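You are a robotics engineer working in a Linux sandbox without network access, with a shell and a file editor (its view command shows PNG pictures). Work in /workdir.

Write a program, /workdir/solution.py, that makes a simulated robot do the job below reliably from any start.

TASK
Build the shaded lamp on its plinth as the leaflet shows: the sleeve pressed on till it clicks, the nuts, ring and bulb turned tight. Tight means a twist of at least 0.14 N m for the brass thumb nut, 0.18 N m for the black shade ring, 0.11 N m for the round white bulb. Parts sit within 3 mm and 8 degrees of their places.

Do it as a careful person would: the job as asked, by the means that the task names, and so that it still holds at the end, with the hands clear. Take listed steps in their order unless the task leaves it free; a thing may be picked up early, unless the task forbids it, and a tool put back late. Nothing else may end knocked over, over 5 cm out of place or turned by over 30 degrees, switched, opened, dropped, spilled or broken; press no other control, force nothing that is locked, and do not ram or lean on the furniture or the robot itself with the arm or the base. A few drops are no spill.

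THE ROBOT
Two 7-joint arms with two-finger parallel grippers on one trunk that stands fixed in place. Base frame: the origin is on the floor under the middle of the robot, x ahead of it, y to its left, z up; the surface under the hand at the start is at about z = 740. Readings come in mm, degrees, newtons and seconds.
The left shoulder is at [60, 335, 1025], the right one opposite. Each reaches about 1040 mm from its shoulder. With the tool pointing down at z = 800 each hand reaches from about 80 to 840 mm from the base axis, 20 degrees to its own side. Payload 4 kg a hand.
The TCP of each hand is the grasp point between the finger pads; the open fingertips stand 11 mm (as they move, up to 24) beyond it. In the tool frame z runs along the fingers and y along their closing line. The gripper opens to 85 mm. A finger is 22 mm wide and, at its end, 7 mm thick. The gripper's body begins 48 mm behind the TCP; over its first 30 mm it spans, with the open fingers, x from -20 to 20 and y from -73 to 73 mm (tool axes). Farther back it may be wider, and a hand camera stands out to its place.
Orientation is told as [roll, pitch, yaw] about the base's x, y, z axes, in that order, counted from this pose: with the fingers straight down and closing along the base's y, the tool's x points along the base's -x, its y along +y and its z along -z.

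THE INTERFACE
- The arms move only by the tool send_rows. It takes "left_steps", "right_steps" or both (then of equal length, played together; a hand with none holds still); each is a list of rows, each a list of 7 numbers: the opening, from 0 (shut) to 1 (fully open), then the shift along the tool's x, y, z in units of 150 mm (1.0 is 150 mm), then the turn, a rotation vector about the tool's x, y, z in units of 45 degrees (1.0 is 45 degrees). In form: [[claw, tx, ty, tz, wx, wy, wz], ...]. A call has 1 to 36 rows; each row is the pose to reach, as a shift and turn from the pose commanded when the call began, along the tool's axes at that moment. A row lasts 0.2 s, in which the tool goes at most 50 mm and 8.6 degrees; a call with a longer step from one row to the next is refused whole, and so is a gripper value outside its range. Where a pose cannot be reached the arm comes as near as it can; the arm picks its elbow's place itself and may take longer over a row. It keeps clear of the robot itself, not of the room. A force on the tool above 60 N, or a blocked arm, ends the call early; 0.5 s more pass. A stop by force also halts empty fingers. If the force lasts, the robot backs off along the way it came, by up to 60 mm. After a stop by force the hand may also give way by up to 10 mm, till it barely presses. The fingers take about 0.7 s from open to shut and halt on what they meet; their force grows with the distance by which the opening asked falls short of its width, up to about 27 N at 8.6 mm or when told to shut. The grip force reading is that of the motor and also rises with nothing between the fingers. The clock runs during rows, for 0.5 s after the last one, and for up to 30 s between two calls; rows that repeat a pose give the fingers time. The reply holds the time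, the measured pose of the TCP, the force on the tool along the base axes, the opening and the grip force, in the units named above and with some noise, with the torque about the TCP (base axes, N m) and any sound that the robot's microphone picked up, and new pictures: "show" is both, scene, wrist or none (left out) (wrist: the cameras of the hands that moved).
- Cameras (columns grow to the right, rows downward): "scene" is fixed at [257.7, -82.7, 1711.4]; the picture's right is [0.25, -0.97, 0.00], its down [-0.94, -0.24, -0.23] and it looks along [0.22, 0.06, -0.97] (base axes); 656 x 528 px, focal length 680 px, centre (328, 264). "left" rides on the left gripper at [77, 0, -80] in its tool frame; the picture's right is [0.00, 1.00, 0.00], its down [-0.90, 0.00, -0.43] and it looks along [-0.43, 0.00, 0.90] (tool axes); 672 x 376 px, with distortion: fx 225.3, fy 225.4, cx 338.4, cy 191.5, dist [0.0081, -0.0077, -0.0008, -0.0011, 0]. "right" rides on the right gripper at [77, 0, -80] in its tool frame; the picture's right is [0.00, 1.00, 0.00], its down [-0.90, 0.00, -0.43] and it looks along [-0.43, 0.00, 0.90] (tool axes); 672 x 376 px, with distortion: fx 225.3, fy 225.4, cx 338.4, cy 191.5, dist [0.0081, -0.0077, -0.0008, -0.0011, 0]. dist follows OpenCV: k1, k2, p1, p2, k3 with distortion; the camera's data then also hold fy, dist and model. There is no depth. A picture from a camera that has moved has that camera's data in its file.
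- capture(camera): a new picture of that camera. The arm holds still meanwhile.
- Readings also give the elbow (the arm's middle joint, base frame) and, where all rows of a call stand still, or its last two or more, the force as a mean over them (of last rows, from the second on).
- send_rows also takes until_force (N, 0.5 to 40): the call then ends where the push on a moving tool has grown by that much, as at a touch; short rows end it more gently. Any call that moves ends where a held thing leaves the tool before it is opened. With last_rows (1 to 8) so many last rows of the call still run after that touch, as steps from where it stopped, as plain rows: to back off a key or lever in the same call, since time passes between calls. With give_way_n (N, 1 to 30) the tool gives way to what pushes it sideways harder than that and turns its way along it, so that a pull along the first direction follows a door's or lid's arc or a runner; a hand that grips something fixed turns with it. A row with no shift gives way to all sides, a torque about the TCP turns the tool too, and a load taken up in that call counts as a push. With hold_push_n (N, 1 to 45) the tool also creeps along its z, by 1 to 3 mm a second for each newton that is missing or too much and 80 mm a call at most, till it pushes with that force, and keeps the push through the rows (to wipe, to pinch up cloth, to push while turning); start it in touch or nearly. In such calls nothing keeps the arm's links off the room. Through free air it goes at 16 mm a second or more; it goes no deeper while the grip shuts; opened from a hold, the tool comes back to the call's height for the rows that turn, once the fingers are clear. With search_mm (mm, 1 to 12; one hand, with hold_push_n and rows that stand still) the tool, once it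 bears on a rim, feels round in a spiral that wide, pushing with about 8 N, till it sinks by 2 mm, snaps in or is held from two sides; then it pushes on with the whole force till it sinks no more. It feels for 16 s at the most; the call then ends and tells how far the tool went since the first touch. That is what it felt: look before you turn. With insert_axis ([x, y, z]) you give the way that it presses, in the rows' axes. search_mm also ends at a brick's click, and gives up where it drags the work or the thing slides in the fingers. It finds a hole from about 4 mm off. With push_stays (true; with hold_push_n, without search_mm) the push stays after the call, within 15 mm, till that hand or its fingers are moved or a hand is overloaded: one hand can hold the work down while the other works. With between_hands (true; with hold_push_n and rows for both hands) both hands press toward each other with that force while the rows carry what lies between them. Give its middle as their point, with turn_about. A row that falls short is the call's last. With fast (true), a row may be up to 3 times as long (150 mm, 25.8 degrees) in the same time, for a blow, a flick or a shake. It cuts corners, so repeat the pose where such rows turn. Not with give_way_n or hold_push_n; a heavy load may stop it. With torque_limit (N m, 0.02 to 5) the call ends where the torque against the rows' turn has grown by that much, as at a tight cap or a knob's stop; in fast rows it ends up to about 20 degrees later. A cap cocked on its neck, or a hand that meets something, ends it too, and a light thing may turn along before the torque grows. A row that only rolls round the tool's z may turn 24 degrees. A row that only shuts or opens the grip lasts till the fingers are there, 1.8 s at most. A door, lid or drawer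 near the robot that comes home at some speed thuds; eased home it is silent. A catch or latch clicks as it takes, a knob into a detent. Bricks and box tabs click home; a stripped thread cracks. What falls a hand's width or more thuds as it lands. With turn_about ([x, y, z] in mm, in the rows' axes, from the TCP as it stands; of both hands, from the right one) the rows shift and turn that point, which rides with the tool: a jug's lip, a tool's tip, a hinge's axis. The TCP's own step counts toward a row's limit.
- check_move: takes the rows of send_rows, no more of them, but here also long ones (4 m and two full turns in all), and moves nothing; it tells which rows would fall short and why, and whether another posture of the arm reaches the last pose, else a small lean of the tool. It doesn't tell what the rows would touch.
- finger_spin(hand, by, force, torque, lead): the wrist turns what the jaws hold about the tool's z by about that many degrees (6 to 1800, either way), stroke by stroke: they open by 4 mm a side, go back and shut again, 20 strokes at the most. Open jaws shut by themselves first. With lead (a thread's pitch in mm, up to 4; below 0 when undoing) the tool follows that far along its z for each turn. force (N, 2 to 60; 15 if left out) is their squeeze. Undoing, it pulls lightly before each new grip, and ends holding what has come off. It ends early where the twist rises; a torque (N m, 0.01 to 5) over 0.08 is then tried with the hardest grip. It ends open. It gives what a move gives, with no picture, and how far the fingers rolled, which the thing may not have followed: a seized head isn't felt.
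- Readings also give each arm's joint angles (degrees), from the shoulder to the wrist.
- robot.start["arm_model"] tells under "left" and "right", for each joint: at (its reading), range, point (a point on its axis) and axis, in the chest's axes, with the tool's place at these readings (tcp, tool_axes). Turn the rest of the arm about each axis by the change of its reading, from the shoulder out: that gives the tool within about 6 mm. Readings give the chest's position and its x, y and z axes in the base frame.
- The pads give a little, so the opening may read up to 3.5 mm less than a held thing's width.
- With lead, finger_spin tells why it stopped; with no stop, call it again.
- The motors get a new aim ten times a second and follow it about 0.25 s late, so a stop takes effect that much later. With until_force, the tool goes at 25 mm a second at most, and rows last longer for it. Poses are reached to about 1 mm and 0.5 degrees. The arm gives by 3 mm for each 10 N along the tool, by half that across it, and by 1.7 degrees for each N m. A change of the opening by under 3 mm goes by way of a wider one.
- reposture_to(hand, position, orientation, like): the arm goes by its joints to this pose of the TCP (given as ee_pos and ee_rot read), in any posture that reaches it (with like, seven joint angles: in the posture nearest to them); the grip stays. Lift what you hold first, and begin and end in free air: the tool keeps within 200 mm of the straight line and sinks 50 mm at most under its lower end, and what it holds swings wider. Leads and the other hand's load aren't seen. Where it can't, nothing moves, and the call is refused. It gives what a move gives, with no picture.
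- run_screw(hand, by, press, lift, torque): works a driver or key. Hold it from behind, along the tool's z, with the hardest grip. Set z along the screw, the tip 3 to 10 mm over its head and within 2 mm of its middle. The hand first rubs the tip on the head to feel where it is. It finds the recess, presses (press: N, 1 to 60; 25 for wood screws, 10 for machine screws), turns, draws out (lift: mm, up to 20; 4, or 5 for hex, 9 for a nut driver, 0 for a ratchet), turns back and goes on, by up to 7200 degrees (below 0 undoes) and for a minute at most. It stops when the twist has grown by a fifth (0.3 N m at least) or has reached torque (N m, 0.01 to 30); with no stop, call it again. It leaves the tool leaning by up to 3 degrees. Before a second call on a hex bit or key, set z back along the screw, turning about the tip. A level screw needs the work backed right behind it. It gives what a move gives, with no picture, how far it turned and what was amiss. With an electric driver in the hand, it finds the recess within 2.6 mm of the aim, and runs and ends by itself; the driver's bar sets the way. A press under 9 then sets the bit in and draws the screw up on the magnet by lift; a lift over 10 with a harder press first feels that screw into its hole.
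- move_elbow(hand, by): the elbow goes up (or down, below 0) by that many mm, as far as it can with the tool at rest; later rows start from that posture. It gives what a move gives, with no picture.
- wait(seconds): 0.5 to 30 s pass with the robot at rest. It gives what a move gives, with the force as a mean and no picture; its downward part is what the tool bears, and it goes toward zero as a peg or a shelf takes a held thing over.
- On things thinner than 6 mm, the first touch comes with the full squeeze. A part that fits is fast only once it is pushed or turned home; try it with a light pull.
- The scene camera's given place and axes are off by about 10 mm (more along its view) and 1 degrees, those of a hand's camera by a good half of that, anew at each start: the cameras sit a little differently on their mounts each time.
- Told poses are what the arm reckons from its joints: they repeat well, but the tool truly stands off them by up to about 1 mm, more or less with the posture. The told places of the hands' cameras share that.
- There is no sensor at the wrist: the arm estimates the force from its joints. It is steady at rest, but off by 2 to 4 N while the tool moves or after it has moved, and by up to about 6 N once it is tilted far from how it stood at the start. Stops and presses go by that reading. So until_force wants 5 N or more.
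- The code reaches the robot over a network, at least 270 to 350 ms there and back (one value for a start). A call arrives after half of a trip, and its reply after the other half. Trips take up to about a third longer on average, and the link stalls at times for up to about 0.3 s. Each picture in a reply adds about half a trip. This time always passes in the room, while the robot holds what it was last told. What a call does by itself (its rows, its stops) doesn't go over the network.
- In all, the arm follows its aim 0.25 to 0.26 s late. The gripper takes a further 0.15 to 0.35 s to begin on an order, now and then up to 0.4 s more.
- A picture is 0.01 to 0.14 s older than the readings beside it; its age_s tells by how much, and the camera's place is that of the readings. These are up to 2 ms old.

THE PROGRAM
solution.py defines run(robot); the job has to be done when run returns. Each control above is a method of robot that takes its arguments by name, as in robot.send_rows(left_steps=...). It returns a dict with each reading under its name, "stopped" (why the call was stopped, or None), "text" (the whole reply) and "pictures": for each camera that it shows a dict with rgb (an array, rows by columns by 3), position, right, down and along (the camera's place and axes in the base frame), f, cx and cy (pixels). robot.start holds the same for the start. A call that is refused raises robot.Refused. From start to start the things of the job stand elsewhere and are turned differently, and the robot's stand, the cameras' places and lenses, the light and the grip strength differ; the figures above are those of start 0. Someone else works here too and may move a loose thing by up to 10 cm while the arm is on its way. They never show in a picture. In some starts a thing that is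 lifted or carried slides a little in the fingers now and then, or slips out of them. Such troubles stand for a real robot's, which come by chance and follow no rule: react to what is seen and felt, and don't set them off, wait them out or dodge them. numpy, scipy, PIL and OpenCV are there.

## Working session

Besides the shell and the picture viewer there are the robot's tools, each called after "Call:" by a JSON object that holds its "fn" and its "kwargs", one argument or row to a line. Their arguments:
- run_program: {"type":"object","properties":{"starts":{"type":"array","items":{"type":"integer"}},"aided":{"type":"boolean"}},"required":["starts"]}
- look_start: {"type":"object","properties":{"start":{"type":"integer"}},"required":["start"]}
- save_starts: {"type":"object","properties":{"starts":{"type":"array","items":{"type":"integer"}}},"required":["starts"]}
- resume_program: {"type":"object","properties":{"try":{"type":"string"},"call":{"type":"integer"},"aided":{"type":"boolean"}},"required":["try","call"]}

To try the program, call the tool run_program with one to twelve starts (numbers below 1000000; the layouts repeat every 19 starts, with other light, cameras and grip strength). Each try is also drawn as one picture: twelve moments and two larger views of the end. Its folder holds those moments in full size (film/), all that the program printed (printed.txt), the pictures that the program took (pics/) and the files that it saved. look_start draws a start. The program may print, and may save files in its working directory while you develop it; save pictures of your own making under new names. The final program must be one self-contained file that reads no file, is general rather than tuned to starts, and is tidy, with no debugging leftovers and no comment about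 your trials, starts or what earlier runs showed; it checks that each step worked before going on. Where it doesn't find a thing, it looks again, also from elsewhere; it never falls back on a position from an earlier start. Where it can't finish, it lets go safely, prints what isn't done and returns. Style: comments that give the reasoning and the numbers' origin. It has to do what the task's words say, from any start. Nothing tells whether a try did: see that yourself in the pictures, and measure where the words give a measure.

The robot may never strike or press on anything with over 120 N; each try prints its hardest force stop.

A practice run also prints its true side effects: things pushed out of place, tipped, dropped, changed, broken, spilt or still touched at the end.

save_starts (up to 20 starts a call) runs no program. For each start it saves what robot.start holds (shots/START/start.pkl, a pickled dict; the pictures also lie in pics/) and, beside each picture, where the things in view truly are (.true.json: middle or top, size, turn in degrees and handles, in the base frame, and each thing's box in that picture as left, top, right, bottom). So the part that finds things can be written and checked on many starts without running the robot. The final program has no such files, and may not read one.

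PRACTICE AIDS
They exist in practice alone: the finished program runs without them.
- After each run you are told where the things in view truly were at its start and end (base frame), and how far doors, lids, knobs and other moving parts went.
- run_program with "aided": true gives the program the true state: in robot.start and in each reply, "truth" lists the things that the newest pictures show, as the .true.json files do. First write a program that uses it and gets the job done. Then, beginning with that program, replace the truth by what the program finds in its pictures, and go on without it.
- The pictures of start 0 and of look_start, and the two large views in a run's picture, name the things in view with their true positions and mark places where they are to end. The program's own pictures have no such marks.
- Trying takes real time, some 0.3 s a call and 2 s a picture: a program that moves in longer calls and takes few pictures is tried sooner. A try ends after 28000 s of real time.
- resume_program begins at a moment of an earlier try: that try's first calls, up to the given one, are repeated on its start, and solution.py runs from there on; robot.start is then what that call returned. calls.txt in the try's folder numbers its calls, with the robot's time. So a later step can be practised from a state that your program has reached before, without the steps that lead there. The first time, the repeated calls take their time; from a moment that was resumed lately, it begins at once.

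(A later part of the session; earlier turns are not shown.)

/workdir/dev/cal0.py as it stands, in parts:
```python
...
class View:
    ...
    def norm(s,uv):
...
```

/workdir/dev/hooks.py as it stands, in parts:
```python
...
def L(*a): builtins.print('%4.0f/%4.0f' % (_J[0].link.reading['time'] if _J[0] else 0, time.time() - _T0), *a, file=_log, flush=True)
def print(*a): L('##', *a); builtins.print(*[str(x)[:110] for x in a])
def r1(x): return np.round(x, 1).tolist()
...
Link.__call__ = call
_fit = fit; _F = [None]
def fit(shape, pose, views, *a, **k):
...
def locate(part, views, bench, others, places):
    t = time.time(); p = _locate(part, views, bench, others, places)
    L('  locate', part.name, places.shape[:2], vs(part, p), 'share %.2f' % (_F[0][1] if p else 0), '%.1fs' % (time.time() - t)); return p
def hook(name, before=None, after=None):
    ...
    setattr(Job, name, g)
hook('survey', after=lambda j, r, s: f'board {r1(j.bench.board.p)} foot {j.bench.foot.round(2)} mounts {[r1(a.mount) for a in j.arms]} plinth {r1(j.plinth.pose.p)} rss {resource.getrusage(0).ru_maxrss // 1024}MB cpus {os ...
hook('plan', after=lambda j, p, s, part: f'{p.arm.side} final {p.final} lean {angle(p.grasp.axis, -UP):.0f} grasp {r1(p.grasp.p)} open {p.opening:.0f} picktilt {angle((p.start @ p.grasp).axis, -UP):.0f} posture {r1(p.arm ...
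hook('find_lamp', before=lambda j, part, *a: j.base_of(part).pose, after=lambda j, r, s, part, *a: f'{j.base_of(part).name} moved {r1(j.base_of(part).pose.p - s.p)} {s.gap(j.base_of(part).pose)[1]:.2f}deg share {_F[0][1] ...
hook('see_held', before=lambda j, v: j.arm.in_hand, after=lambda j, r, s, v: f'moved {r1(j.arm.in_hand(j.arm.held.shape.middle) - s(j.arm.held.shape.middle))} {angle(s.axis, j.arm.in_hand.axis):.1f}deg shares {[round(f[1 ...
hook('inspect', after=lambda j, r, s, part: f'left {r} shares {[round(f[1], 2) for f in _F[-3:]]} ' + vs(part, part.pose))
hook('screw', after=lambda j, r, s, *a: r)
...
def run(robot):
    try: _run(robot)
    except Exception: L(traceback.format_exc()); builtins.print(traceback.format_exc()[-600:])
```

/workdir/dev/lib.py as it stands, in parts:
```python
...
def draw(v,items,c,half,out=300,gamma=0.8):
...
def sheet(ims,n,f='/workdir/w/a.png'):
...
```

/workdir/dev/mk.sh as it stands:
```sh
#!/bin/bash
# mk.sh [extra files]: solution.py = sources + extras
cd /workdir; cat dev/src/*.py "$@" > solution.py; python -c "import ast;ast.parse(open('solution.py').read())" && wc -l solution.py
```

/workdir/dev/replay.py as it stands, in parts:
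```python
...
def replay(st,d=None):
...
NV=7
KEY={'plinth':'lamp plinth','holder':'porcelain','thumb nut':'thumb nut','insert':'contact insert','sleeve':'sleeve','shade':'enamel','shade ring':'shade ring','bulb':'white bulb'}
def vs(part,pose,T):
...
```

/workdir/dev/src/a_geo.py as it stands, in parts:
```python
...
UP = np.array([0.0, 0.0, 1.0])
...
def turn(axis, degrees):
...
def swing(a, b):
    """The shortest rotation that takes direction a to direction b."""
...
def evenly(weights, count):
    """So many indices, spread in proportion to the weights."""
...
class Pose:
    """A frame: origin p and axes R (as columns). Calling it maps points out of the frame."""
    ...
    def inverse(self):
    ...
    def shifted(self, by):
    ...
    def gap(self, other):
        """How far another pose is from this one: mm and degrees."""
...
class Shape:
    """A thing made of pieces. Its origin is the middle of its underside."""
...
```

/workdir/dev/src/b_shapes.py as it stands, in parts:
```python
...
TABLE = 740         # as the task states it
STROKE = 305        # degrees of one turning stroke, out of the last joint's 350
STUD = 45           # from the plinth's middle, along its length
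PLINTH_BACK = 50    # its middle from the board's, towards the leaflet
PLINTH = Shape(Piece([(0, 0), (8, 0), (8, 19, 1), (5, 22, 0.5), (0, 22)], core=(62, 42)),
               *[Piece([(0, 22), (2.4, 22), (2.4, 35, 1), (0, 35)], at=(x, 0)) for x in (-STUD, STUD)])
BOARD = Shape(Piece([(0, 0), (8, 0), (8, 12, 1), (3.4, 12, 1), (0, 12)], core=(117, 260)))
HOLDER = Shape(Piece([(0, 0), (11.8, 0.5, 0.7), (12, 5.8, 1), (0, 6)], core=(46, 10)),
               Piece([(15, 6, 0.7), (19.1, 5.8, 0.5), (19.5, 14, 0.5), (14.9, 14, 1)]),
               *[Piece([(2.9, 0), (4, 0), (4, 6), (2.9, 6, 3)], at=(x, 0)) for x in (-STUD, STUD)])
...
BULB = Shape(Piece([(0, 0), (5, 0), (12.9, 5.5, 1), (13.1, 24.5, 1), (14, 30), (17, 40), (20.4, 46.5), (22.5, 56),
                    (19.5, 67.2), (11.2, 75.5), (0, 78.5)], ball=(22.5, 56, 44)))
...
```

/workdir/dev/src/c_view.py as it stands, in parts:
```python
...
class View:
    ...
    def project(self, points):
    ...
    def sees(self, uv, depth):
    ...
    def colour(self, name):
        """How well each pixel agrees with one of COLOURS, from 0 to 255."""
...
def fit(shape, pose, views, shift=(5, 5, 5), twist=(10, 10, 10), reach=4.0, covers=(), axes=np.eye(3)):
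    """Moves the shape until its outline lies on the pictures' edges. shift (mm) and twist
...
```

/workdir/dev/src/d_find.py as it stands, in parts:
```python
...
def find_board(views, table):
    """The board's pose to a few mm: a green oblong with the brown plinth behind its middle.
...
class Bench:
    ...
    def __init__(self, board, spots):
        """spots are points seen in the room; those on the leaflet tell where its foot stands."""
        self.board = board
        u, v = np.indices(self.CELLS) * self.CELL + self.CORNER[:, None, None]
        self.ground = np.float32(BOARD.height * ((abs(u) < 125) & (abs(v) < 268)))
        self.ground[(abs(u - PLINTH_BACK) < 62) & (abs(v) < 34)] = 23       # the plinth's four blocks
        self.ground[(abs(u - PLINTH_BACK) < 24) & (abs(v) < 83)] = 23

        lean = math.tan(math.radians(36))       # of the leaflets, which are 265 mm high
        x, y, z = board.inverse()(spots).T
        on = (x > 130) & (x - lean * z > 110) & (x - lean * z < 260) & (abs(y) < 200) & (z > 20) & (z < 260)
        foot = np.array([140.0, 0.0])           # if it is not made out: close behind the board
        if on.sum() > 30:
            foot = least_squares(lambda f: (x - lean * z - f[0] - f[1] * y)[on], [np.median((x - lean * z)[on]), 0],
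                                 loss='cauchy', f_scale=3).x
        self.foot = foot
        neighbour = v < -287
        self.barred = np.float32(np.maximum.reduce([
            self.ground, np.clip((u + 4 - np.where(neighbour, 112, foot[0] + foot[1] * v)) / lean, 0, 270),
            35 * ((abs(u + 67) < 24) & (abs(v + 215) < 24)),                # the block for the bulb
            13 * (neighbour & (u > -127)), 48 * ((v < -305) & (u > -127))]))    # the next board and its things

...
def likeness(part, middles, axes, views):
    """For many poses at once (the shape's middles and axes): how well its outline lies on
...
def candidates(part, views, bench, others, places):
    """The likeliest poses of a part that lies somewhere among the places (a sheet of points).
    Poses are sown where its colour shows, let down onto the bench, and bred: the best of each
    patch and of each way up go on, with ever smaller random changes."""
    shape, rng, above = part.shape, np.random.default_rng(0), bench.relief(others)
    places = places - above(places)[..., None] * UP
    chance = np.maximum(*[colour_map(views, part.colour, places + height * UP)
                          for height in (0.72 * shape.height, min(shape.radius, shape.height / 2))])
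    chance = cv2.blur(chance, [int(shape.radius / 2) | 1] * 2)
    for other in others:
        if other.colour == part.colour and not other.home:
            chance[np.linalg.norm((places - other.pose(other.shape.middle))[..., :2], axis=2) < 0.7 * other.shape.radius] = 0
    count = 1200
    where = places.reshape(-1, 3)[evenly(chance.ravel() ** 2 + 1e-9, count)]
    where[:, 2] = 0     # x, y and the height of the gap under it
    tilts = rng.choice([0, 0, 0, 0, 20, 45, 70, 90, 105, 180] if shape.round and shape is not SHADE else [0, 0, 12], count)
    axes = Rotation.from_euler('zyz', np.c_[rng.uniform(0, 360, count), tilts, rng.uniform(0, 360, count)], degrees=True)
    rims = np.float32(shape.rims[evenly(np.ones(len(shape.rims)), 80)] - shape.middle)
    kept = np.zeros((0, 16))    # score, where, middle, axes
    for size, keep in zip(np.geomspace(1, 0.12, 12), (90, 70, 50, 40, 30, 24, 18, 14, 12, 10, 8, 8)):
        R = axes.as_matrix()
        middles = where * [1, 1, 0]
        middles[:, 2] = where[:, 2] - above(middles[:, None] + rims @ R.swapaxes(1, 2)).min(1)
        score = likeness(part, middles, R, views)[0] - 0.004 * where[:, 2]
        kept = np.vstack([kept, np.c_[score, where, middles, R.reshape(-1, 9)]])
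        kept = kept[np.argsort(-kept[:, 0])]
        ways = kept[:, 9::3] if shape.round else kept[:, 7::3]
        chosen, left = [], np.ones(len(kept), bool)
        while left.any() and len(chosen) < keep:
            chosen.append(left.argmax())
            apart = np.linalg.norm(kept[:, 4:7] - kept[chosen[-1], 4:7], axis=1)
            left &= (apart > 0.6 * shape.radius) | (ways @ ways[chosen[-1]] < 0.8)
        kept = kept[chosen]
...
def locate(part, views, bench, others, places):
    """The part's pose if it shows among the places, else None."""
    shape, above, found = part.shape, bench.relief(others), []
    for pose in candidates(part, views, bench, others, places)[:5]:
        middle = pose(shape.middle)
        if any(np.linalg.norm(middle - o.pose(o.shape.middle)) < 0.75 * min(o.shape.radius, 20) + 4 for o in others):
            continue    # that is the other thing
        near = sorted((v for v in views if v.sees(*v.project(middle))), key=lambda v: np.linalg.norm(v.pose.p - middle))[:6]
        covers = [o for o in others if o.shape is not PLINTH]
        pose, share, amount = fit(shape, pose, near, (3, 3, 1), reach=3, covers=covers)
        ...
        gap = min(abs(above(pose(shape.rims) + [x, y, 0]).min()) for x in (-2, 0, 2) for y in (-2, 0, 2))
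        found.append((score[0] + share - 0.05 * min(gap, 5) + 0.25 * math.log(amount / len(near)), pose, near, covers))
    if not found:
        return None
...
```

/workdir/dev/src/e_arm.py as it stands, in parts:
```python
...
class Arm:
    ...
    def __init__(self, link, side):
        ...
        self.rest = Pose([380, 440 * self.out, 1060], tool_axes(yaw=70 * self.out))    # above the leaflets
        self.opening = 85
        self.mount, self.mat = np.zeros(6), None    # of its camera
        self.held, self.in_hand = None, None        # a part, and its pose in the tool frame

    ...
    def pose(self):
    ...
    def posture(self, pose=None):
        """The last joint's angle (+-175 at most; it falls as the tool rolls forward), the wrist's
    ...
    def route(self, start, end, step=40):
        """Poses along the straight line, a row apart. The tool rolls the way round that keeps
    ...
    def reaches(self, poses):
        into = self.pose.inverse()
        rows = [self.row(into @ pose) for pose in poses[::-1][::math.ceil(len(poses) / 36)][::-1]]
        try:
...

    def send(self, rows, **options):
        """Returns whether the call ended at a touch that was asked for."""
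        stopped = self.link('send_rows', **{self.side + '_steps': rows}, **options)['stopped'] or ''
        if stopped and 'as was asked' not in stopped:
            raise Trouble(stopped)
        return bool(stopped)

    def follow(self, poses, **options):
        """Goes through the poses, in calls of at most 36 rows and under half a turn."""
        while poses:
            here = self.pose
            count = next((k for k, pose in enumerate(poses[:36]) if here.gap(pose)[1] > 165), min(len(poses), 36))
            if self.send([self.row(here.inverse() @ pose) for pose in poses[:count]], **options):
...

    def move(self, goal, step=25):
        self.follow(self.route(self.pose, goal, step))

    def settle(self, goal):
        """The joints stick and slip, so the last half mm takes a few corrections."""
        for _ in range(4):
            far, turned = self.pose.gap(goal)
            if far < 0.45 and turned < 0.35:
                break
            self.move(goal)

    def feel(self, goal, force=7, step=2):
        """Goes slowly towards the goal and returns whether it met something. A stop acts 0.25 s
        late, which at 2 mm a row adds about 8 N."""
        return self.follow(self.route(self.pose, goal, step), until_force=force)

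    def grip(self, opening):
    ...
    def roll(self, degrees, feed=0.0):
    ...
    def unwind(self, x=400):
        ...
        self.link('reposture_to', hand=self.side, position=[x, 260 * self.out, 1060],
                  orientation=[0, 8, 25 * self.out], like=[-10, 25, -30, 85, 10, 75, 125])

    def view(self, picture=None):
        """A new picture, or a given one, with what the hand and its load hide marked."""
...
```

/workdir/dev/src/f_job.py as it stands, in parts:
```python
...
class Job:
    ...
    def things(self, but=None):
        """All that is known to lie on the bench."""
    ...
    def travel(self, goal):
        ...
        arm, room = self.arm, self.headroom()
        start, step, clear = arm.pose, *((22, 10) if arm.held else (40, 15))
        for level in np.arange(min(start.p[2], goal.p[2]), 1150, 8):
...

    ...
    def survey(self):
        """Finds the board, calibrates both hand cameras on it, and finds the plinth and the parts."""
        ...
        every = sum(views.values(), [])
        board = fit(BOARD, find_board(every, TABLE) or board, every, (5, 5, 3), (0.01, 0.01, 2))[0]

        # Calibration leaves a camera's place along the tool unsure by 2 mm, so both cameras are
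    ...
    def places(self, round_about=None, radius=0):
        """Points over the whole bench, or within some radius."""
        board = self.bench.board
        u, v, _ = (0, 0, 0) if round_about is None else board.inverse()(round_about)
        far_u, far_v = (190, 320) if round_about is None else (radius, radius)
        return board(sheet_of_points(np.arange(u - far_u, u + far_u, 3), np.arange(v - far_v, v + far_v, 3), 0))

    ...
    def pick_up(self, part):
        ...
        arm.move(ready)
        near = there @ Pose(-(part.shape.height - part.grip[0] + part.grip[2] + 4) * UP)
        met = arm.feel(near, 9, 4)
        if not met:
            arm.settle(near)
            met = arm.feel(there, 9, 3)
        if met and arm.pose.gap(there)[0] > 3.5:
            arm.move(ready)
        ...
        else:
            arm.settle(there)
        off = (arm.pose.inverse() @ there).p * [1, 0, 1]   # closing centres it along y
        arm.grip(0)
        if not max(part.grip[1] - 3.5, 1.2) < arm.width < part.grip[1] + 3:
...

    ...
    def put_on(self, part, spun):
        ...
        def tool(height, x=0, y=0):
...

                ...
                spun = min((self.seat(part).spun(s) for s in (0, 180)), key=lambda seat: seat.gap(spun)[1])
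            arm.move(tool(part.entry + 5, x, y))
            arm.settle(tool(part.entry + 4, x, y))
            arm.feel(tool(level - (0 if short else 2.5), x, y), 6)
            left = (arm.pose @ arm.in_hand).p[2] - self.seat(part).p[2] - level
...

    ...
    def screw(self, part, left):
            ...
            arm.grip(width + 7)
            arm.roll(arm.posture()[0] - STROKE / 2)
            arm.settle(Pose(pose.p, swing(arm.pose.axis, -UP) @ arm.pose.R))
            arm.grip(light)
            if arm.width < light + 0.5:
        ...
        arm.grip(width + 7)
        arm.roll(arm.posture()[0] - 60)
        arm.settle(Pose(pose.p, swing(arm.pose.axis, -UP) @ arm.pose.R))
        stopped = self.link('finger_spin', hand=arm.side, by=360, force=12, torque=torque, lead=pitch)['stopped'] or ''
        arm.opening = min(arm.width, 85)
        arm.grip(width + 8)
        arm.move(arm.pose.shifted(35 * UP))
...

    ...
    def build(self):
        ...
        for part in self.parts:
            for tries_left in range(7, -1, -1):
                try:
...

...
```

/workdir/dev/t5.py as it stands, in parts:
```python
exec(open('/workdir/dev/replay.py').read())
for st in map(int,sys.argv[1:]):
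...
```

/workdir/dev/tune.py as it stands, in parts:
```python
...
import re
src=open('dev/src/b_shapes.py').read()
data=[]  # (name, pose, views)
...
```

```bash
cd /workdir && python - <<'E'
import re
p='dev/src/c_view.py'; s=open(p).read()
s+='''

def best_fit(shape, pose, offsets, *how):
    """The best of several fits, for a pose that may be off by more than its edges are apart."""
    return max((fit(shape, pose.shifted(offset), *how) for offset in offsets), key=lambda f: f[1])
'''
open(p,'w').write(s)
p='dev/src/f_job.py'; s=open(p).read()
s=s.replace("""        board = fit(BOARD, find_board(every, TABLE) or board, every, (5, 5, 3), (0.01, 0.01, 2))[0]
""","""        board = find_board(every, TABLE) or board
        for way in board.R.T[:2]:
            board = best_fit(BOARD, board, np.outer((0, 4.5, -4.5), way), every, (5, 5, 3), (0.01, 0.01, 2))[0]
""")
open(p,'w').write(s)
E
cat > w/q.py <<'E'
exec(open('/workdir/dev/replay.py').read())
ims=[]
for st,key,c in((118,'thumb nut',(216,197,750)),(125,'thumb nut',(369,387,750)),(121,'thumb nut',(607,117,750)),(127,'thumb nut',(341,243,750)),(122,'insert',(340,229,754))):
    job=replay(st); job.survey(); c=np.array(c,float)
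    part=[p for p in job.parts if p.name==key][-1]; part.pose=None
    V=job.allviews
    near=sorted((v for v in V if v.sees(*v.project(c))),key=lambda v:np.linalg.norm(v.pose.p-c))[:5]
    print(st,[round(np.linalg.norm(v.pose.p-c)) for v in near])
    for name,pl in(('all',job.places()),('near',job.places(c,12))):
        C=candidates(part,V,job.bench,job.things(),pl)
        for p in C[:4]:
            s,col=likeness(part,p(part.shape.middle)[None],p.R[None],V)
            q,sh,am=fit(part.shape,p,sorted((v for v in V if v.sees(*v.project(p.p))),key=lambda v:np.linalg.norm(v.pose.p-p.p))[:6],(3,3,1),reach=3)
            print('  ',name,(p(part.shape.middle)-c).round(0),round(p.tilt),s.round(2),col.round(2),'%.2f'%sh)
    row=[draw(v,[],c,25,200) for v in near]+[np.zeros((200,200,3),np.uint8)]*(5-len(near))
    ims+=row+[draw(near[0],[(part.shape,C[0])],c,25,200)]
sheet(ims,6)
E
OMP_NUM_THREADS=1 python w/q.py
```

```text
118 [229, 282, 286, 290, 350]
   all [83. 30. 21.] 154 [0.81] [0.77] 0.26
   all [ 170. -465.    3.] 65 [0.77] [0.85] 0.31
   all [ 169. -466.    3.] 55 [0.74] [0.83] 0.28
   all [ 2. -0.  1.] 90 [0.73] [0.7] 0.50
   near [1. 0. 1.] 90 [0.74] [0.72] 0.50
   near [ 0. -2.  0.] 57 [0.66] [0.58] 0.31
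   near [-1. -0.  1.] 86 [0.65] [0.71] 0.33
   near [ 2. -1.  2.] 130 [0.62] [0.62] 0.27
125 [268, 272, 272, 282, 407]
   all [ -67. -133.   21.] 170 [0.79] [0.78] 0.30
   all [ -67. -135.   22.] 19 [0.76] [0.72] 0.28
   all [  19. -609.    1.] 58 [0.75] [0.76] 0.27
   all [  17. -604.    4.] 25 [0.76] [0.73] 0.21
   near [ 1. -0.  1.] 56 [0.66] [0.77] 0.28
   near [-0.  0.  2.] 114 [0.65] [0.74] 0.43
   near [ 1. -7.  8.] 30 [0.59] [0.69] 0.29
   near [ 0. -4.  9.] 114 [0.6] [0.73] 0.40
121 [278, 300, 300, 339, 361]
   all [-120. -385.    6.] 68 [0.8] [0.85] 0.31
   all [-123. -384.    6.] 59 [0.79] [0.86] 0.26
   all [-122. -387.    1.] 23 [0.75] [0.7] 0.23
   all [ 0. -2. -0.] 55 [0.73] [0.58] 0.46
   near [-0. -1.  1.] 54 [0.71] [0.57] 0.45
   near [-2. -1.  3.] 128 [0.69] [0.6] 0.37
   near [-4. -3.  6.] 54 [0.62] [0.52] 0.39
   near [ 0. -3.  1.] 91 [0.61] [0.61] 0.25
127 [222, 272, 278, 284, 359]
   all [ 145. -507.    9.] 67 [0.81] [0.86] 0.30
   all [ 146. -510.    3.] 15 [0.78] [0.77] 0.24
   all [ 146. -510.    4.] 131 [0.74] [0.85] 0.20
   all [ 1. -1. -0.] 51 [0.73] [0.56] 0.50
   near [ 1. -0. -0.] 49 [0.73] [0.56] 0.50
   near [1. 1. 3.] 122 [0.66] [0.56] 0.42
   near [-2.  1. -3.] 11 [0.65] [0.54] 0.33
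   near [ 1. -1.  1.] 92 [0.62] [0.6] 0.27
122 [237, 296, 302, 338, 386]
   all [-0.  1.  1.] 24 [0.72] [0.86] 0.44
   all [-0.  1. -0.] 145 [0.69] [0.84] 0.38
   all [  52. -475.   17.] 67 [0.66] [0.79] 0.32
   all [  73. -500.   15.] 68 [0.65] [0.69] 0.39
   near [ 1. -0.  1.] 150 [0.73] [0.87] 0.48
   near [-0.  2.  1.] 24 [0.71] [0.87] 0.45
   near [-1.  2. -1.] 147 [0.71] [0.84] 0.38
   near [-1.  1.  1.] 94 [0.61] [0.87] 0.29
```

View /workdir/w/a.png

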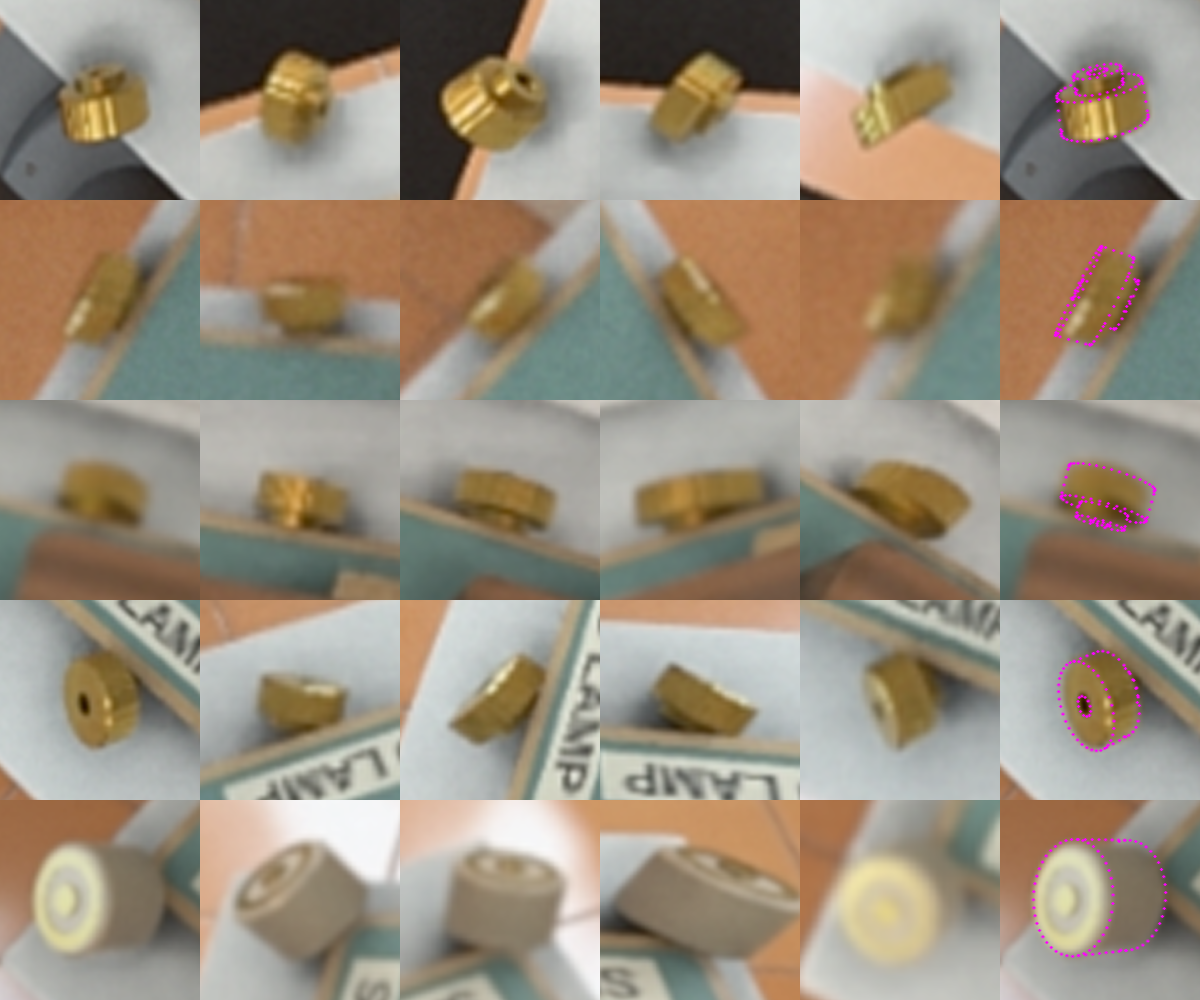

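```bash
cd /workdir && python - <<'E'
def sub(p,*pairs):
    s=open(p).read()
    for a,b in pairs:
        assert s.count(a)==1,(p,a,s.count(a))
        s=s.replace(a,b)
    open(p,'w').write(s)
open('dev/sub.py','w').write('''def sub(p,*pairs):
    p='/workdir/dev/src/'+p if '/' not in p else p
    s=open(p).read()
    for a,b in pairs:
        assert s.count(a)==1,(p,a,s.count(a))
        s=s.replace(a,b)
    open(p,'w').write(s)
''')
sub('dev/src/d_find.py',
("""        self.ground[(abs(u - PLINTH_BACK) < 24) & (abs(v) < 83)] = 23
""","""        self.ground[(abs(u - PLINTH_BACK) < 24) & (abs(v) < 83)] = 23
        block = (abs(u + 67) < 24) & (abs(v + 215) < 24)                    # for the bulb, with a hole
        self.ground[block & (np.hypot(u + 67, v + 215) > 17)] = 35
"""),
("""            35 * ((abs(u + 67) < 24) & (abs(v + 215) < 24)),                # the block for the bulb
            13 * (neighbour""","""            35 * block, 13 * (neighbour"""),
("""    for other in others:
        if other.colour == part.colour and not other.home:
            chance[np.linalg.norm((places - other.pose(other.shape.middle))[..., :2], axis=2) < 0.7 * other.shape.radius] = 0
    count = 1200
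    where = places.reshape(-1, 3)[evenly(chance.ravel() ** 2 + 1e-9, count)]
""","""
    def taken(points):
        \"\"\"Whether these places belong to another loose part of the same colour.\"\"\"
        return sum((np.linalg.norm((points - o.pose(o.shape.middle))[..., :2], axis=-1) < min(o.shape.radius, 22) + 6
                    for o in others if o.colour == part.colour and not o.home), np.zeros(points.shape[:-1])) > 0

    count = 1200
    where = places.reshape(-1, 3)[evenly((chance ** 2 * ~taken(places)).ravel() + 1e-9, count)]
"""),
("""[0] - 0.004 * where[:, 2]
""","""[0] - 0.004 * where[:, 2] - taken(middles)
"""),
("""    for pose in candidates(part, views, bench, others, places)[:5]:
        middle""","""    poses = candidates(part, views, bench, others, places)[:6]
    for pose in poses[:2]:      # most things stand square, so that is tried as well
        square = Pose(pose(shape.middle) - shape.middle, swing(pose.axis, UP) @ pose.R)
        poses.append(square.shifted(-np.percentile(above(square(shape.rims)), 5) * UP))
    for pose in poses:
        middle"""),
("""        found.append((score[0] + share - 0.05 * min(gap, 5) + 0.25 * math.log(amount / len(near)), pose, near, covers))
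""","""        merit = score[0] + share - 0.05 * min(gap, 5) + 0.25 * math.log(amount / len(near)) - 0.0006 * pose.tilt
        found.append((merit, pose, near, covers))
"""))
sub('dev/src/f_job.py',
("""        \"\"\"Points over the whole bench, or within some radius.\"\"\"
        board = self.bench.board
        u, v, _ = (0, 0, 0) if round_about is None else board.inverse()(round_about)
        far_u, far_v = (190, 320) if round_about is None else (radius, radius)
""","""        \"\"\"Points within some radius, or over the lamp's end of the table, up to the next board.\"\"\"
        board = self.bench.board
        u, v, _ = (10, 0, 0) if round_about is None else board.inverse()(round_about)
        far_u, far_v = (180, 288) if round_about is None else (radius, radius)
"""),
("""        if not met:
            arm.settle(near)
            met = arm.feel(there, 9, 3)
""",""),
("""        near = there @ Pose(-(part.shape.height - part.grip[0] + part.grip[2] + 4) * UP)
        met = arm.feel(near, 9, 4)
""","""        met = arm.feel(there, 9, 4)
"""),
("""        else:
            arm.settle(there)
""",""),
("""            arm.move(tool(part.entry + 5, x, y))
            arm.settle(tool(part.entry + 4, x, y))
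""","""            arm.move(tool(part.entry + 4, x, y))
"""),
("""            arm.roll(arm.posture()[0] - STROKE / 2)
            arm.settle(Pose(pose.p, swing(arm.pose.axis, -UP) @ arm.pose.R))
""","""            arm.roll(arm.posture()[0] - STROKE / 2)
            arm.move(Pose(pose.p, swing(arm.aim.axis, -UP) @ arm.aim.R))
"""),
("""        arm.roll(arm.posture()[0] - 60)
        arm.settle(Pose(pose.p, swing(arm.pose.axis, -UP) @ arm.pose.R))
        stopped = self.link('finger_spin', hand=arm.side, by=360, force=12, torque=torque, lead=pitch)['stopped'] or ''
""","""        arm.roll(arm.posture()[0] - 60)
        arm.move(Pose(pose.p, swing(arm.aim.axis, -UP) @ arm.aim.R))
        stopped = self.link('finger_spin', hand=arm.side, by=360, force=12, torque=torque, lead=pitch)['stopped'] or ''
        arm.aim = arm.pose
"""))
sub('dev/src/e_arm.py',
("""        self.opening = 85
""","""        self.aim, self.opening = self.pose, 85     # what it was last told
"""),
("""        stopped = self.link('send_rows', **{self.side + '_steps': rows}, **options)['stopped'] or ''
""","""        stopped = self.link('send_rows', **{self.side + '_steps': rows}, **options)['stopped'] or ''
        # Rows count from the pose last told. The joints stick and slip by half a mm about that,
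        # so it is reckoned on from the rows, and only drawn a little towards the reading.
        told = self.aim @ Pose(np.multiply(rows[-1][1:4], 150), turn(rows[-1][4:], 45))
        off, (far, turned) = told.inverse() @ self.pose, told.gap(self.pose)
        trust = 1 if stopped or far > 3 or turned > 2 else 0.25
        self.aim = told @ Pose(trust * off.p, turn(Rotation.from_matrix(off.R).as_rotvec(degrees=True), trust))
"""),
("""            here = self.pose
            count""","""            here = self.aim
            count"""),
("""        into = self.pose.inverse()
""","""        into = self.aim.inverse()
"""),
("""        self.follow(self.route(self.pose, goal, step))

    def settle(self, goal):
        \"\"\"The joints stick and slip, so the last half mm takes a few corrections.\"\"\"
        for _ in range(4):
            far, turned = self.pose.gap(goal)
            if far < 0.45 and turned < 0.35:
                break
            self.move(goal)
""","""        far, turned = self.aim.gap(goal)
        if far > 0.3 or turned > 0.3:
            self.follow(self.route(self.aim, goal, step))
"""),
("self.follow(self.route(self.pose, goal, step), until_force=force)","self.follow(self.route(self.aim, goal, step), until_force=force)"),
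("""like=[-10, 25, -30, 85, 10, 75, 125])
""","""like=[-10, 25, -30, 85, 10, 75, 125])
        self.aim = self.pose
"""))
sub('dev/src/f_job.py',("start, step, clear = arm.pose, *","start, step, clear = arm.aim, *"))
sub('dev/hooks.py',("""_fit = fit;""","""_send = Arm.send
def send(self, rows, **o):
    told = self.aim @ Pose(np.multiply(rows[-1][1:4], 150), turn(rows[-1][4:], 45))
    r = _send(self, rows, **o); _E.append(self.pose.p - told.p)
    if not r and np.linalg.norm(_E[-1]) > 1.5: L('      off', r1(_E[-1]))
    return r
_E = []; Arm.send = send
_fit = fit;"""),
("{[round(f[1], 2) for f in _F[-4:]]}","{[round(float(f[1]), 2) for f in _F[-4:]]}"),
("left {r} shares {[round(f[1], 2) for f in _F[-3:]]}","left {r if r is None else round(float(r), 1)} shares {[round(float(f[1]), 2) for f in _F[-3:]]}"),
("'share %.2f' % (_F[0][1] if p else 0), ",""),
(" rss {resource.getrusage(0).ru_maxrss // 1024}MB cpus {os.cpu_count()} host {os.uname()[1]}",""),
("""    except Exception: L(""","""    except Exception: L("""))
open('dev/hooks.py','a').write("    L('aim error median', np.median(np.abs(_E), 0).round(2))\n")
E
(OMP_NUM_THREADS=1 python dev/t5.py 114 116 118 120 122 124 126 128 130 132 > w/o1.txt 2>&1 &); OMP_NUM_THREADS=1 python dev/t5.py 115 117 119 121 123 125 127 129 131 > w/o2.txt 2>&1; sleep 25; cat w/o1.txt w/o2.txt | sort
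```

```text
114 board [-0.6 -0.5] 0.07 plinth [-0.2 -0.1  0.3] ['holder err [-3.6 -2.9  1.8] tilt 0/0'] 20s
115 board [-0.3 -0.4] 0.11 plinth [-0.4 -0.1  0.5] [] 20s
116 board [-0.2 -0.9] 0.01 plinth [-0.2 -0.6  0.3] [] 19s
117 board [ 0.4 -0.3] 0.09 plinth [ 0.8  0.2 -0.1] [] 19s
118 board [ 0.2 -0.5] 0.07 plinth [ 0.2 -0.4  0.6] [] 20s
119 board [-0.1 -0.1] 0.13 plinth [ 0.2 -0.  -0. ] ['thumb nut err [ 3.5 -0.3  0.3] tilt 94/90'] 18s
120 board [-0.7 -0.2] 0.17 plinth [-0.7 -0.2  0.2] [] 20s
121 board [-1.1 -0.7] 0.04 plinth [-0.9 -0.3  0.2] [] 19s
122 board [-0.5  0.1] 0.03 plinth [-0.2  0.4  0.2] ['insert err [  66.7 -484.1   10.7] tilt 177/31'] 19s
123 board [-0.  -0.5] 0.03 plinth [ 0.3 -0.4  0.1] [] 19s
124 board [-0.2 -0.6] 0.08 plinth [-0.  -0.6  0.4] [] 20s
125 board [ 0.3 -0.3] 0.02 plinth [ 0.2 -0.3  0.5] ['thumb nut err [ 0.6 -0.4  1.8] tilt 116/53'] 19s
126 board [0.3 0.4] 0.08 plinth [0.3 0.8 0.5] [] 19s
127 board [ 0.3 -0.3] 0.16 plinth [ 0.2 -0.3  0.6] ['thumb nut err [-0.3 -0.6  0.3] tilt 7/0'] 19s
128 board [0.4 0.5] 0.05 plinth [0.6 0.5 0.4] [] 21s
129 board [-0.6  0.1] 0.02 plinth [-0.   0.3 -0.6] [] 19s
130 board [-0.1  0.6] 0.03 plinth [0.  0.6 0.2] [] 20s
131 board [ 0.7 -0.2] 0.05 plinth [0.6 0.1 0.8] ['thumb nut err [-2.4 -0.   0.4] tilt 88/90'] 19s
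132 board [-0.1  0.7] 0.14 plinth [-0.1  1.1  0.7] [] 19s
```

```bash
cd /workdir && python - <<'E'
exec(open('dev/sub.py').read())
sub('d_find.py',
("""        \"\"\"Whether these places belong to another loose part of the same colour.\"\"\"
        return sum((np.linalg.norm((points - o.pose(o.shape.middle))[..., :2], axis=-1) < min(o.shape.radius, 22) + 6
                    for o in others if o.colour == part.colour and not o.home), np.zeros(points.shape[:-1])) > 0
""","""        return np.any([np.linalg.norm((points - at)[..., :2], axis=-1) < radius for at, radius in lookalikes], 0)
"""),
("""
    def taken(points):""","""    lookalikes = [(o.pose(o.shape.middle), min(o.shape.radius, 22) + 6) for o in others if o.colour == part.colour and not o.home]
    lookalikes.append((bench.board(BULB_BLOCK), 0 if shape is BULB else 30))

    def taken(points):"""),
("""        block = (abs(u + 67) < 24) & (abs(v + 215) < 24)                    # for the bulb, with a hole
        self.ground[block & (np.hypot(u + 67, v + 215) > 17)] = 35
""","""        block = (abs(u - BULB_BLOCK[0]) < 24) & (abs(v - BULB_BLOCK[1]) < 24)
        self.ground[block & (np.hypot(u - BULB_BLOCK[0], v - BULB_BLOCK[1]) > 17)] = 35
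"""))
sub('b_shapes.py',("""PLINTH = Shape(""","""BULB_BLOCK = (-67, -215, 0)     # a wooden block with a hole, in the board's frame
PLINTH = Shape("""))
E
cat > w/q.py <<'E'
exec(open('/workdir/dev/replay.py').read())
ims=[]
for st,key,c in((114,'holder',(600,183,759)),(120,'holder',(470,206,759))):
    job=replay(st); job.survey(); c=np.array(c,float)
    part=[p for p in job.parts if p.name==key][-1]; got=part.pose; part.pose=None
    V=job.allviews
    near=sorted((v for v in V if v.sees(*v.project(c))),key=lambda v:np.linalg.norm(v.pose.p-c))[:6]
    print(st,[round(np.linalg.norm(v.pose.p-c)) for v in near])
    for name,pl in(('all',job.places()),('near',job.places(c,12))):
        C=candidates(part,V,job.bench,[t for t in job.things() if t.shape.size>60],pl)
        for p in C[:4]:
            s,col=likeness(part,p(part.shape.middle)[None],p.R[None],V)
            q,sh,am=fit(part.shape,p,near,(3,3,1),reach=3)
            print('  ',name,(p(part.shape.middle)-c).round(0),round(p.tilt),round(math.degrees(math.atan2(p.R[1,0],p.R[0,0]))),s.round(2),col.round(2),'%.2f'%sh,(q(part.shape.middle)-c).round(1))
    ims+=[draw(v,[(part.shape,got)],c,75,400) for v in near[:3]]
sheet(ims,3)
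E
OMP_NUM_THREADS=1 python w/q.py
```

```text
114 [248, 254, 255, 296, 371, 388]
   all [-2. -3.  4.] 5 108 [0.92] [0.84] 0.55 [-0.3  0.1 -0.1]
   all [ -6. -12.  14.] 15 -63 [0.59] [0.69] 0.21 [-4.1 -9.7 10.3]
   all [-217. -343.   -6.] 15 -89 [0.58] [0.85] 0.17 [-216.4 -343.2   -6.6]
   all [-215.  -85.   -3.] 16 -91 [0.5] [0.81] 0.16 [-216.8  -84.3   -4.7]
   near [-1. -1.  0.] 0 106 [1.05] [0.83] 0.55 [-0.3  0.2 -0.3]
   near [-1.  0.  1.] 3 -74 [1.04] [0.79] 0.55 [-0.3  0.1 -0.2]
   near [-1.  0.  1.] 2 144 [0.46] [0.65] 0.27 [-0.3  0.3 -0.2]
   near [-1.  1.  1.] 2 -36 [0.43] [0.6] 0.27 [-0.2  0.4 -0.3]
120 [236, 242, 244, 274, 324, 328]
   all [-1. -0.  2.] 2 22 [1.1] [0.88] 0.63 [-0.3 -0.1 -0.4]
   all [-187. -227.   -5.] 17 -90 [0.59] [0.83] 0.26 [-185.6 -226.9   -5.4]
   all [-184.  -80.   -2.] 13 91 [0.54] [0.82] 0.19 [-185.6  -81.3   -3.7]
   all [40. 14.  3.] 8 23 [0.45] [0.73] 0.19 [39.5 15.   2.3]
   near [-1. -1.  1.] 2 22 [1.17] [0.86] 0.62 [-0.3 -0.1 -0.4]
   near [-1. -0.  2.] 2 -158 [1.13] [0.8] 0.62 [-0.3 -0.1 -0.4]
   near [-1.  0.  1.] 1 59 [0.51] [0.65] 0.28 [-0.6  0.  -0.3]
   near [-1. -1.  0.] 0 -121 [0.45] [0.56] 0.28 [-0.5 -0.  -0.3]
```

```bash
cd /workdir && cat > w/q.py <<'E'
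exec(open('/workdir/dev/replay.py').read())
_fit=fit
def fit(shape,pose,views,*a,**k):
    r=_fit(shape,pose,views,*a,**k)
    if shape is HOLDER: print(len(views),pose(shape.middle).round(1),round(pose.tilt),round(math.degrees(math.atan2(pose.R[1,0],pose.R[0,0]))),'->',r[0](shape.middle).round(1),round(r[0].tilt),round(math.degrees(math.atan2(r[0].R[1,0],r[0].R[0,0]))),'%.2f'%r[1],round(r[2]))
    return r
job=replay(114); job.survey(); print(job.parts[0].pose.p)
E
OMP_NUM_THREADS=1 python w/q.py
```

```text
6 [597.6 180.2 762.7] 5 108 -> [599.7 183.1 758.9] 1 106 0.55 1948
6 [594.1 170.8 772.6] 15 -63 -> [596.3 173.5 768.8] 11 -66 0.23 1989
6 [ 383.3 -160.2  753.2] 15 -89 -> [ 381.7 -160.9  747.5] 14 -90 0.25 2196
6 [384.6  98.1 755.8] 16 -91 -> [383.3 100.  751.1] 16 -93 0.17 2256
6 [388.6 -79.5 760.5] 17 101 -> [387.6 -80.  758.8] 23 101 0.18 2135
6 [608.9 136.4 760.4] 1 -80 -> [610.6 137.3 759.5] 4 -78 0.17 2135
6 [597.6 180.2 759. ] 0 108 -> [599.7 183.1 758.7] 1 106 0.55 1952
6 [594.1 170.8 759. ] 0 -62 -> [594.6 170.8 758.9] 1 -59 0.13 1949
6 [599.7 183.1 758.9] 0 106 -> [599.7 183.1 758.8] 0 106 0.54 1952
[599.70436856 183.10724102 751.80432508]
```

```bash
cd /workdir && grep -n "settle\|lookalikes" dev/src/*.py; sed -i 's/for tries_left in range(7, -1, -1):/for tries_left in range(TRIES - 1, -1, -1):/' dev/src/f_job.py && sed -i 's/^STROKE = 305 /TRIES = 8           # of each step\nSTROKE = 305 /' dev/src/b_shapes.py && echo 'TRIES = 2' > dev/x_few.py && dev/mk.sh dev/hooks.py dev/x_few.py
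```

```text
dev/src/d_find.py:133:    lookalikes = [(o.pose(o.shape.middle), min(o.shape.radius, 22) + 6) for o in others if o.colour == part.colour and not o.home]
dev/src/d_find.py:134:    lookalikes.append((bench.board(BULB_BLOCK), 0 if shape is BULB else 30))
dev/src/d_find.py:137:        return np.any([np.linalg.norm((points - at)[..., :2], axis=-1) < radius for at, radius in lookalikes], 0)
dev/src/f_job.py:265:        # Let go within 15 degrees of upright, it settles so. One that is upside down can't be
1480 solution.py
```

Call:
{"fn": "run_program", "kwargs": {
  "starts": [114,115,120,128],
  "aided": true
}}

```text
start 114: the program ran to its end; ended at 798 s after 382 calls; force stops 0; side effects: none; picture: runs/018_start114/film.png
truly, at the start (base frame, mm): porcelain lamp holder middle [600.0, 183.0, 759.0], turned -74.0 degrees; contact insert middle [500.0, 200.0, 761.0], turned -132.0 degrees; enamel lamp shade middle [581.0, -222.0, 763.0], turned -104.0 degrees; brass thumb nut middle [374.0, 177.0, 746.0], turned 19.0 degrees; brass thumb nut middle [477.0, -153.0, 758.0], turned -45.0 degrees; black holder sleeve middle [431.0, 95.0, 772.0], turned -157.0 degrees; black shade ring middle [440.0, -29.0, 758.0], turned 110.0 degrees; round white bulb middle [462.0, -290.0, 791.0], turned -141.0 degrees; orange pin keeper middle [535.0, -363.0, 758.0], turned -90.0 degrees; flat mains blade middle [545.0, -421.0, 766.0], turned -90.0 degrees; green circuit board middle [465.0, -425.0, 766.0], turned -90.0 degrees; lamp plinth middle [575.0, -40.0, 769.0], turned -90.0 degrees; shaded lamp work board middle [525.0, -40.0, 757.0], turned -90.0 degrees; flat mains blade middle [545.0, -459.0, 766.0], turned -90.0 degrees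; shaded lamp leaflet middle [781.0, -57.0, 873.0], turned -87.0 degrees; night light back shell middle [541.0, -555.0, 783.0], turned -90.0 degrees
truly, at the end (base frame, mm): porcelain lamp holder middle [575.0, -40.0, 781.0], turned -91.0 degrees; contact insert middle [575.0, -40.0, 789.0], turned -133.0 degrees; enamel lamp shade middle [574.0, -39.0, 817.0], turned -148.0 degrees; black holder sleeve middle [575.0, -40.0, 809.0], turned 99.0 degrees; black shade ring middle [575.0, -40.0, 814.0], turned 2.0 degrees; round white bulb middle [462.0, -290.0, 791.0], turned -141.0 degrees; lamp plinth middle [575.0, -40.0, 769.0], turned -91.0 degrees; shaded lamp work board middle [525.0, -40.0, 757.0], turned -90.0 degrees; shaded lamp leaflet middle [781.0, -57.0, 873.0], turned -87.0 degrees; green circuit board middle [465.0, -425.0, 766.0], turned -90.0 degrees; flat mains blade middle [545.0, -421.0, 766.0], turned -90.0 degrees; flat mains blade middle [545.0, -459.0, 766.0], turned -90.0 degrees; black panda ear middle [424.0, -605.0, 763.0], turned -90.0 degrees; night light back shell middle [541.0, -555.0, 783.0], turned -90.0 degrees; orange pin keeper middle [535.0, -363.0, 758.0], turned -90.0 degrees; night light work board middle [500.0, -555.0, 759.0], turned -90.0 degrees
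The holder is on.
The thumb nut is on.
The thumb nut is on.
The insert is on.
The sleeve is on.
The shade is on.
Trying the shade ring again: the shade ring is not yet tight
Stopped: the shade ring is not yet tight. Not done: shade ring, bulb

start 115: the program ran to its end; ended at 745 s after 399 calls; force stops 0; side effects: lamp ring is still touched; picture: runs/018_start115/film.png
truly, at the start (base frame, mm): porcelain lamp holder middle [450.0, 145.0, 759.0], turned -90.0 degrees; contact insert middle [450.0, -142.0, 761.0], turned 151.0 degrees; enamel lamp shade middle [425.0, -235.0, 763.0], turned -90.0 degrees; brass thumb nut middle [256.0, 24.0, 758.0], turned 5.0 degrees; brass thumb nut middle [224.0, 88.0, 746.0], turned -16.0 degrees; black holder sleeve middle [329.0, 15.0, 772.0], turned 80.0 degrees; black shade ring middle [304.0, -120.0, 758.0], turned 71.0 degrees; round white bulb middle [255.0, -271.0, 791.0], turned 162.0 degrees; shaded lamp leaflet middle [653.0, -53.0, 873.0], turned -91.0 degrees; lamp plinth middle [425.0, -40.0, 769.0], turned -90.0 degrees; orange pin keeper middle [385.0, -363.0, 758.0], turned -90.0 degrees; shaded lamp work board middle [375.0, -40.0, 757.0], turned -90.0 degrees; flat mains blade middle [395.0, -421.0, 766.0], turned -90.0 degrees; flat mains blade middle [395.0, -459.0, 766.0], turned -90.0 degrees; green circuit board middle [315.0, -425.0, 766.0], turned -90.0 degrees; night light leaflet middle [604.0, -555.0, 873.0], turned -90.0 degrees
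truly, at the end (base frame, mm): porcelain lamp holder middle [425.0, -38.0, 781.0], turned -90.0 degrees; contact insert middle [424.0, -38.0, 789.0], turned 148.0 degrees; enamel lamp shade middle [425.0, -37.0, 817.0], turned 63.0 degrees; brass thumb nut middle [424.0, -85.0, 786.0], turned -57.0 degrees; brass thumb nut middle [424.0, 7.0, 786.0], turned 22.0 degrees; black holder sleeve middle [425.0, -37.0, 809.0], turned 142.0 degrees; black shade ring middle [425.0, -37.0, 820.0], turned -117.0 degrees; round white bulb middle [255.0, -271.0, 791.0], turned 162.0 degrees; lamp plinth middle [424.0, -39.0, 769.0], turned -90.0 degrees; shaded lamp work board middle [375.0, -40.0, 757.0], turned -90.0 degrees; shaded lamp leaflet middle [653.0, -53.0, 873.0], turned -91.0 degrees; orange pin keeper middle [385.0, -363.0, 758.0], turned -90.0 degrees; flat mains blade middle [395.0, -421.0, 766.0], turned -90.0 degrees; green circuit board middle [315.0, -425.0, 766.0], turned -90.0 degrees; flat mains blade middle [395.0, -459.0, 766.0], turned -90.0 degrees
The holder is on.
The thumb nut is on.
Trying the thumb nut again: the thumb nut is not yet tight
The thumb nut is on.
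The insert is on.
The sleeve is on.
The shade is on.
Trying the shade ring again: stopped in row 5 (right hand): the held thing left the tool; the commanded pose i
Stopped: stopped in row 13 (right hand): the held thing left the tool; the commanded pose is now the measured  shade ring, bulb

start 120: the program ran to its end; ended at 739 s after 378 calls; force stops 0; side effects: none; picture: runs/018_start120/film.png
truly, at the start (base frame, mm): porcelain lamp holder middle [470.0, 206.0, 759.0], turned -158.0 degrees; contact insert middle [277.0, 52.0, 749.0], turned -32.0 degrees; enamel lamp shade middle [475.0, -135.0, 763.0], turned -90.0 degrees; brass thumb nut middle [336.0, 30.0, 758.0], turned 130.0 degrees; brass thumb nut middle [380.0, 23.0, 758.0], turned 100.0 degrees; black holder sleeve middle [458.0, 288.0, 772.0], turned 87.0 degrees; black shade ring middle [355.0, 93.0, 758.0], turned 87.0 degrees; round white bulb middle [283.0, -142.0, 779.0], turned 165.0 degrees; shaded lamp leaflet middle [674.0, 26.0, 873.0], turned -93.0 degrees; orange pin keeper middle [435.0, -263.0, 758.0], turned -90.0 degrees; flat mains blade middle [445.0, -321.0, 766.0], turned -90.0 degrees; lamp plinth middle [475.0, 60.0, 769.0], turned -90.0 degrees; flat mains blade middle [445.0, -359.0, 766.0], turned -90.0 degrees; green circuit board middle [365.0, -325.0, 766.0], turned -90.0 degrees; shaded lamp work board middle [425.0, 60.0, 757.0], turned -90.0 degrees; night light leaflet middle [654.0, -455.0, 873.0], turned -90.0 degrees
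truly, at the end (base frame, mm): porcelain lamp holder middle [474.0, 61.0, 781.0], turned -91.0 degrees; contact insert middle [474.0, 61.0, 789.0], turned -80.0 degrees; enamel lamp shade middle [474.0, 62.0, 816.0], turned -3.0 degrees; brass thumb nut middle [474.0, 14.0, 786.0], turned 72.0 degrees; black holder sleeve middle [474.0, 61.0, 808.0], turned 72.0 degrees; black shade ring middle [474.0, 61.0, 816.0], turned -162.0 degrees; round white bulb middle [283.0, -142.0, 779.0], turned 165.0 degrees; lamp plinth middle [475.0, 60.0, 769.0], turned -91.0 degrees; shaded lamp work board middle [425.0, 60.0, 757.0], turned -90.0 degrees; shaded lamp leaflet middle [674.0, 26.0, 873.0], turned -93.0 degrees; night light back shell middle [441.0, -455.0, 783.0], turned -90.0 degrees; flat mains blade middle [445.0, -359.0, 766.0], turned -90.0 degrees; black panda ear middle [324.0, -505.0, 763.0], turned -90.0 degrees; panda eye middle [378.0, -535.0, 761.0], turned -90.0 degrees; night light work board middle [400.0, -455.0, 759.0], turned -90.0 degrees; flat mains blade middle [445.0, -321.0, 766.0], turned -90.0 degrees
The holder is on.
The thumb nut is on.
The thumb nut is on.
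The insert is on.
Trying the sleeve again: the left arm fell short
The sleeve is on.
The shade is on.
Trying the shade ring again: stopped in row 7 (left hand): the held thing left the tool; the commanded pose is
Stopped: the left arm fell short. Not done: shade ring, bulb

start 128: the program ran to its end; ended at 575 s after 303 calls; force stops 0; side effects: none; picture: runs/018_start128/film.png
truly, at the start (base frame, mm): porcelain lamp holder middle [626.0, 161.0, 759.0], turned 97.0 degrees; contact insert middle [552.0, 89.0, 761.0], turned -116.0 degrees; enamel lamp shade middle [575.0, -235.0, 763.0], turned -90.0 degrees; brass thumb nut middle [420.0, 163.0, 758.0], turned 52.0 degrees; brass thumb nut middle [534.0, 167.0, 758.0], turned 167.0 degrees; black holder sleeve middle [468.0, 104.0, 772.0], turned 77.0 degrees; black shade ring middle [441.0, -40.0, 758.0], turned 75.0 degrees; round white bulb middle [459.0, -133.0, 791.0], turned -97.0 degrees; shaded lamp work board middle [525.0, -40.0, 757.0], turned -90.0 degrees; lamp plinth middle [575.0, -40.0, 769.0], turned -90.0 degrees; orange pin keeper middle [535.0, -363.0, 758.0], turned -90.0 degrees; green circuit board middle [465.0, -425.0, 766.0], turned -90.0 degrees; flat mains blade middle [545.0, -421.0, 766.0], turned -90.0 degrees; flat mains blade middle [545.0, -459.0, 766.0], turned -90.0 degrees
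truly, at the end (base frame, mm): porcelain lamp holder middle [575.0, -40.0, 781.0], turned 90.0 degrees; contact insert middle [575.0, -40.0, 789.0], turned -131.0 degrees; enamel lamp shade middle [575.0, -235.0, 763.0], turned -90.0 degrees; brass thumb nut middle [575.0, 6.0, 786.0], turned -10.0 degrees; brass thumb nut middle [576.0, -86.0, 786.0], turned 123.0 degrees; black holder sleeve middle [575.0, -40.0, 808.0], turned 92.0 degrees; black shade ring middle [441.0, -40.0, 758.0], turned 75.0 degrees; round white bulb middle [459.0, -133.0, 791.0], turned -97.0 degrees; lamp plinth middle [576.0, -40.0, 769.0], turned -90.0 degrees; shaded lamp work board middle [525.0, -40.0, 757.0], turned -90.0 degrees; shaded lamp leaflet middle [791.0, -38.0, 873.0], turned -86.0 degrees; green circuit board middle [465.0, -425.0, 766.0], turned -90.0 degrees; flat mains blade middle [545.0, -421.0, 766.0], turned -90.0 degrees; flat mains blade middle [545.0, -459.0, 766.0], turned -90.0 degrees; black panda ear middle [424.0, -605.0, 763.0], turned -90.0 degrees; night light back shell middle [541.0, -555.0, 783.0], turned -90.0 degrees
The holder is on.
The thumb nut is on.
Trying the thumb nut again: the fingers closed to 39.9 mm on the thumb nut
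The thumb nut is on.
The insert is on.
The sleeve is on.
Trying the shade again: neither hand can get at the shade
Stopped: neither hand can get at the shade. Not done: shade, shade ring, bulb
```

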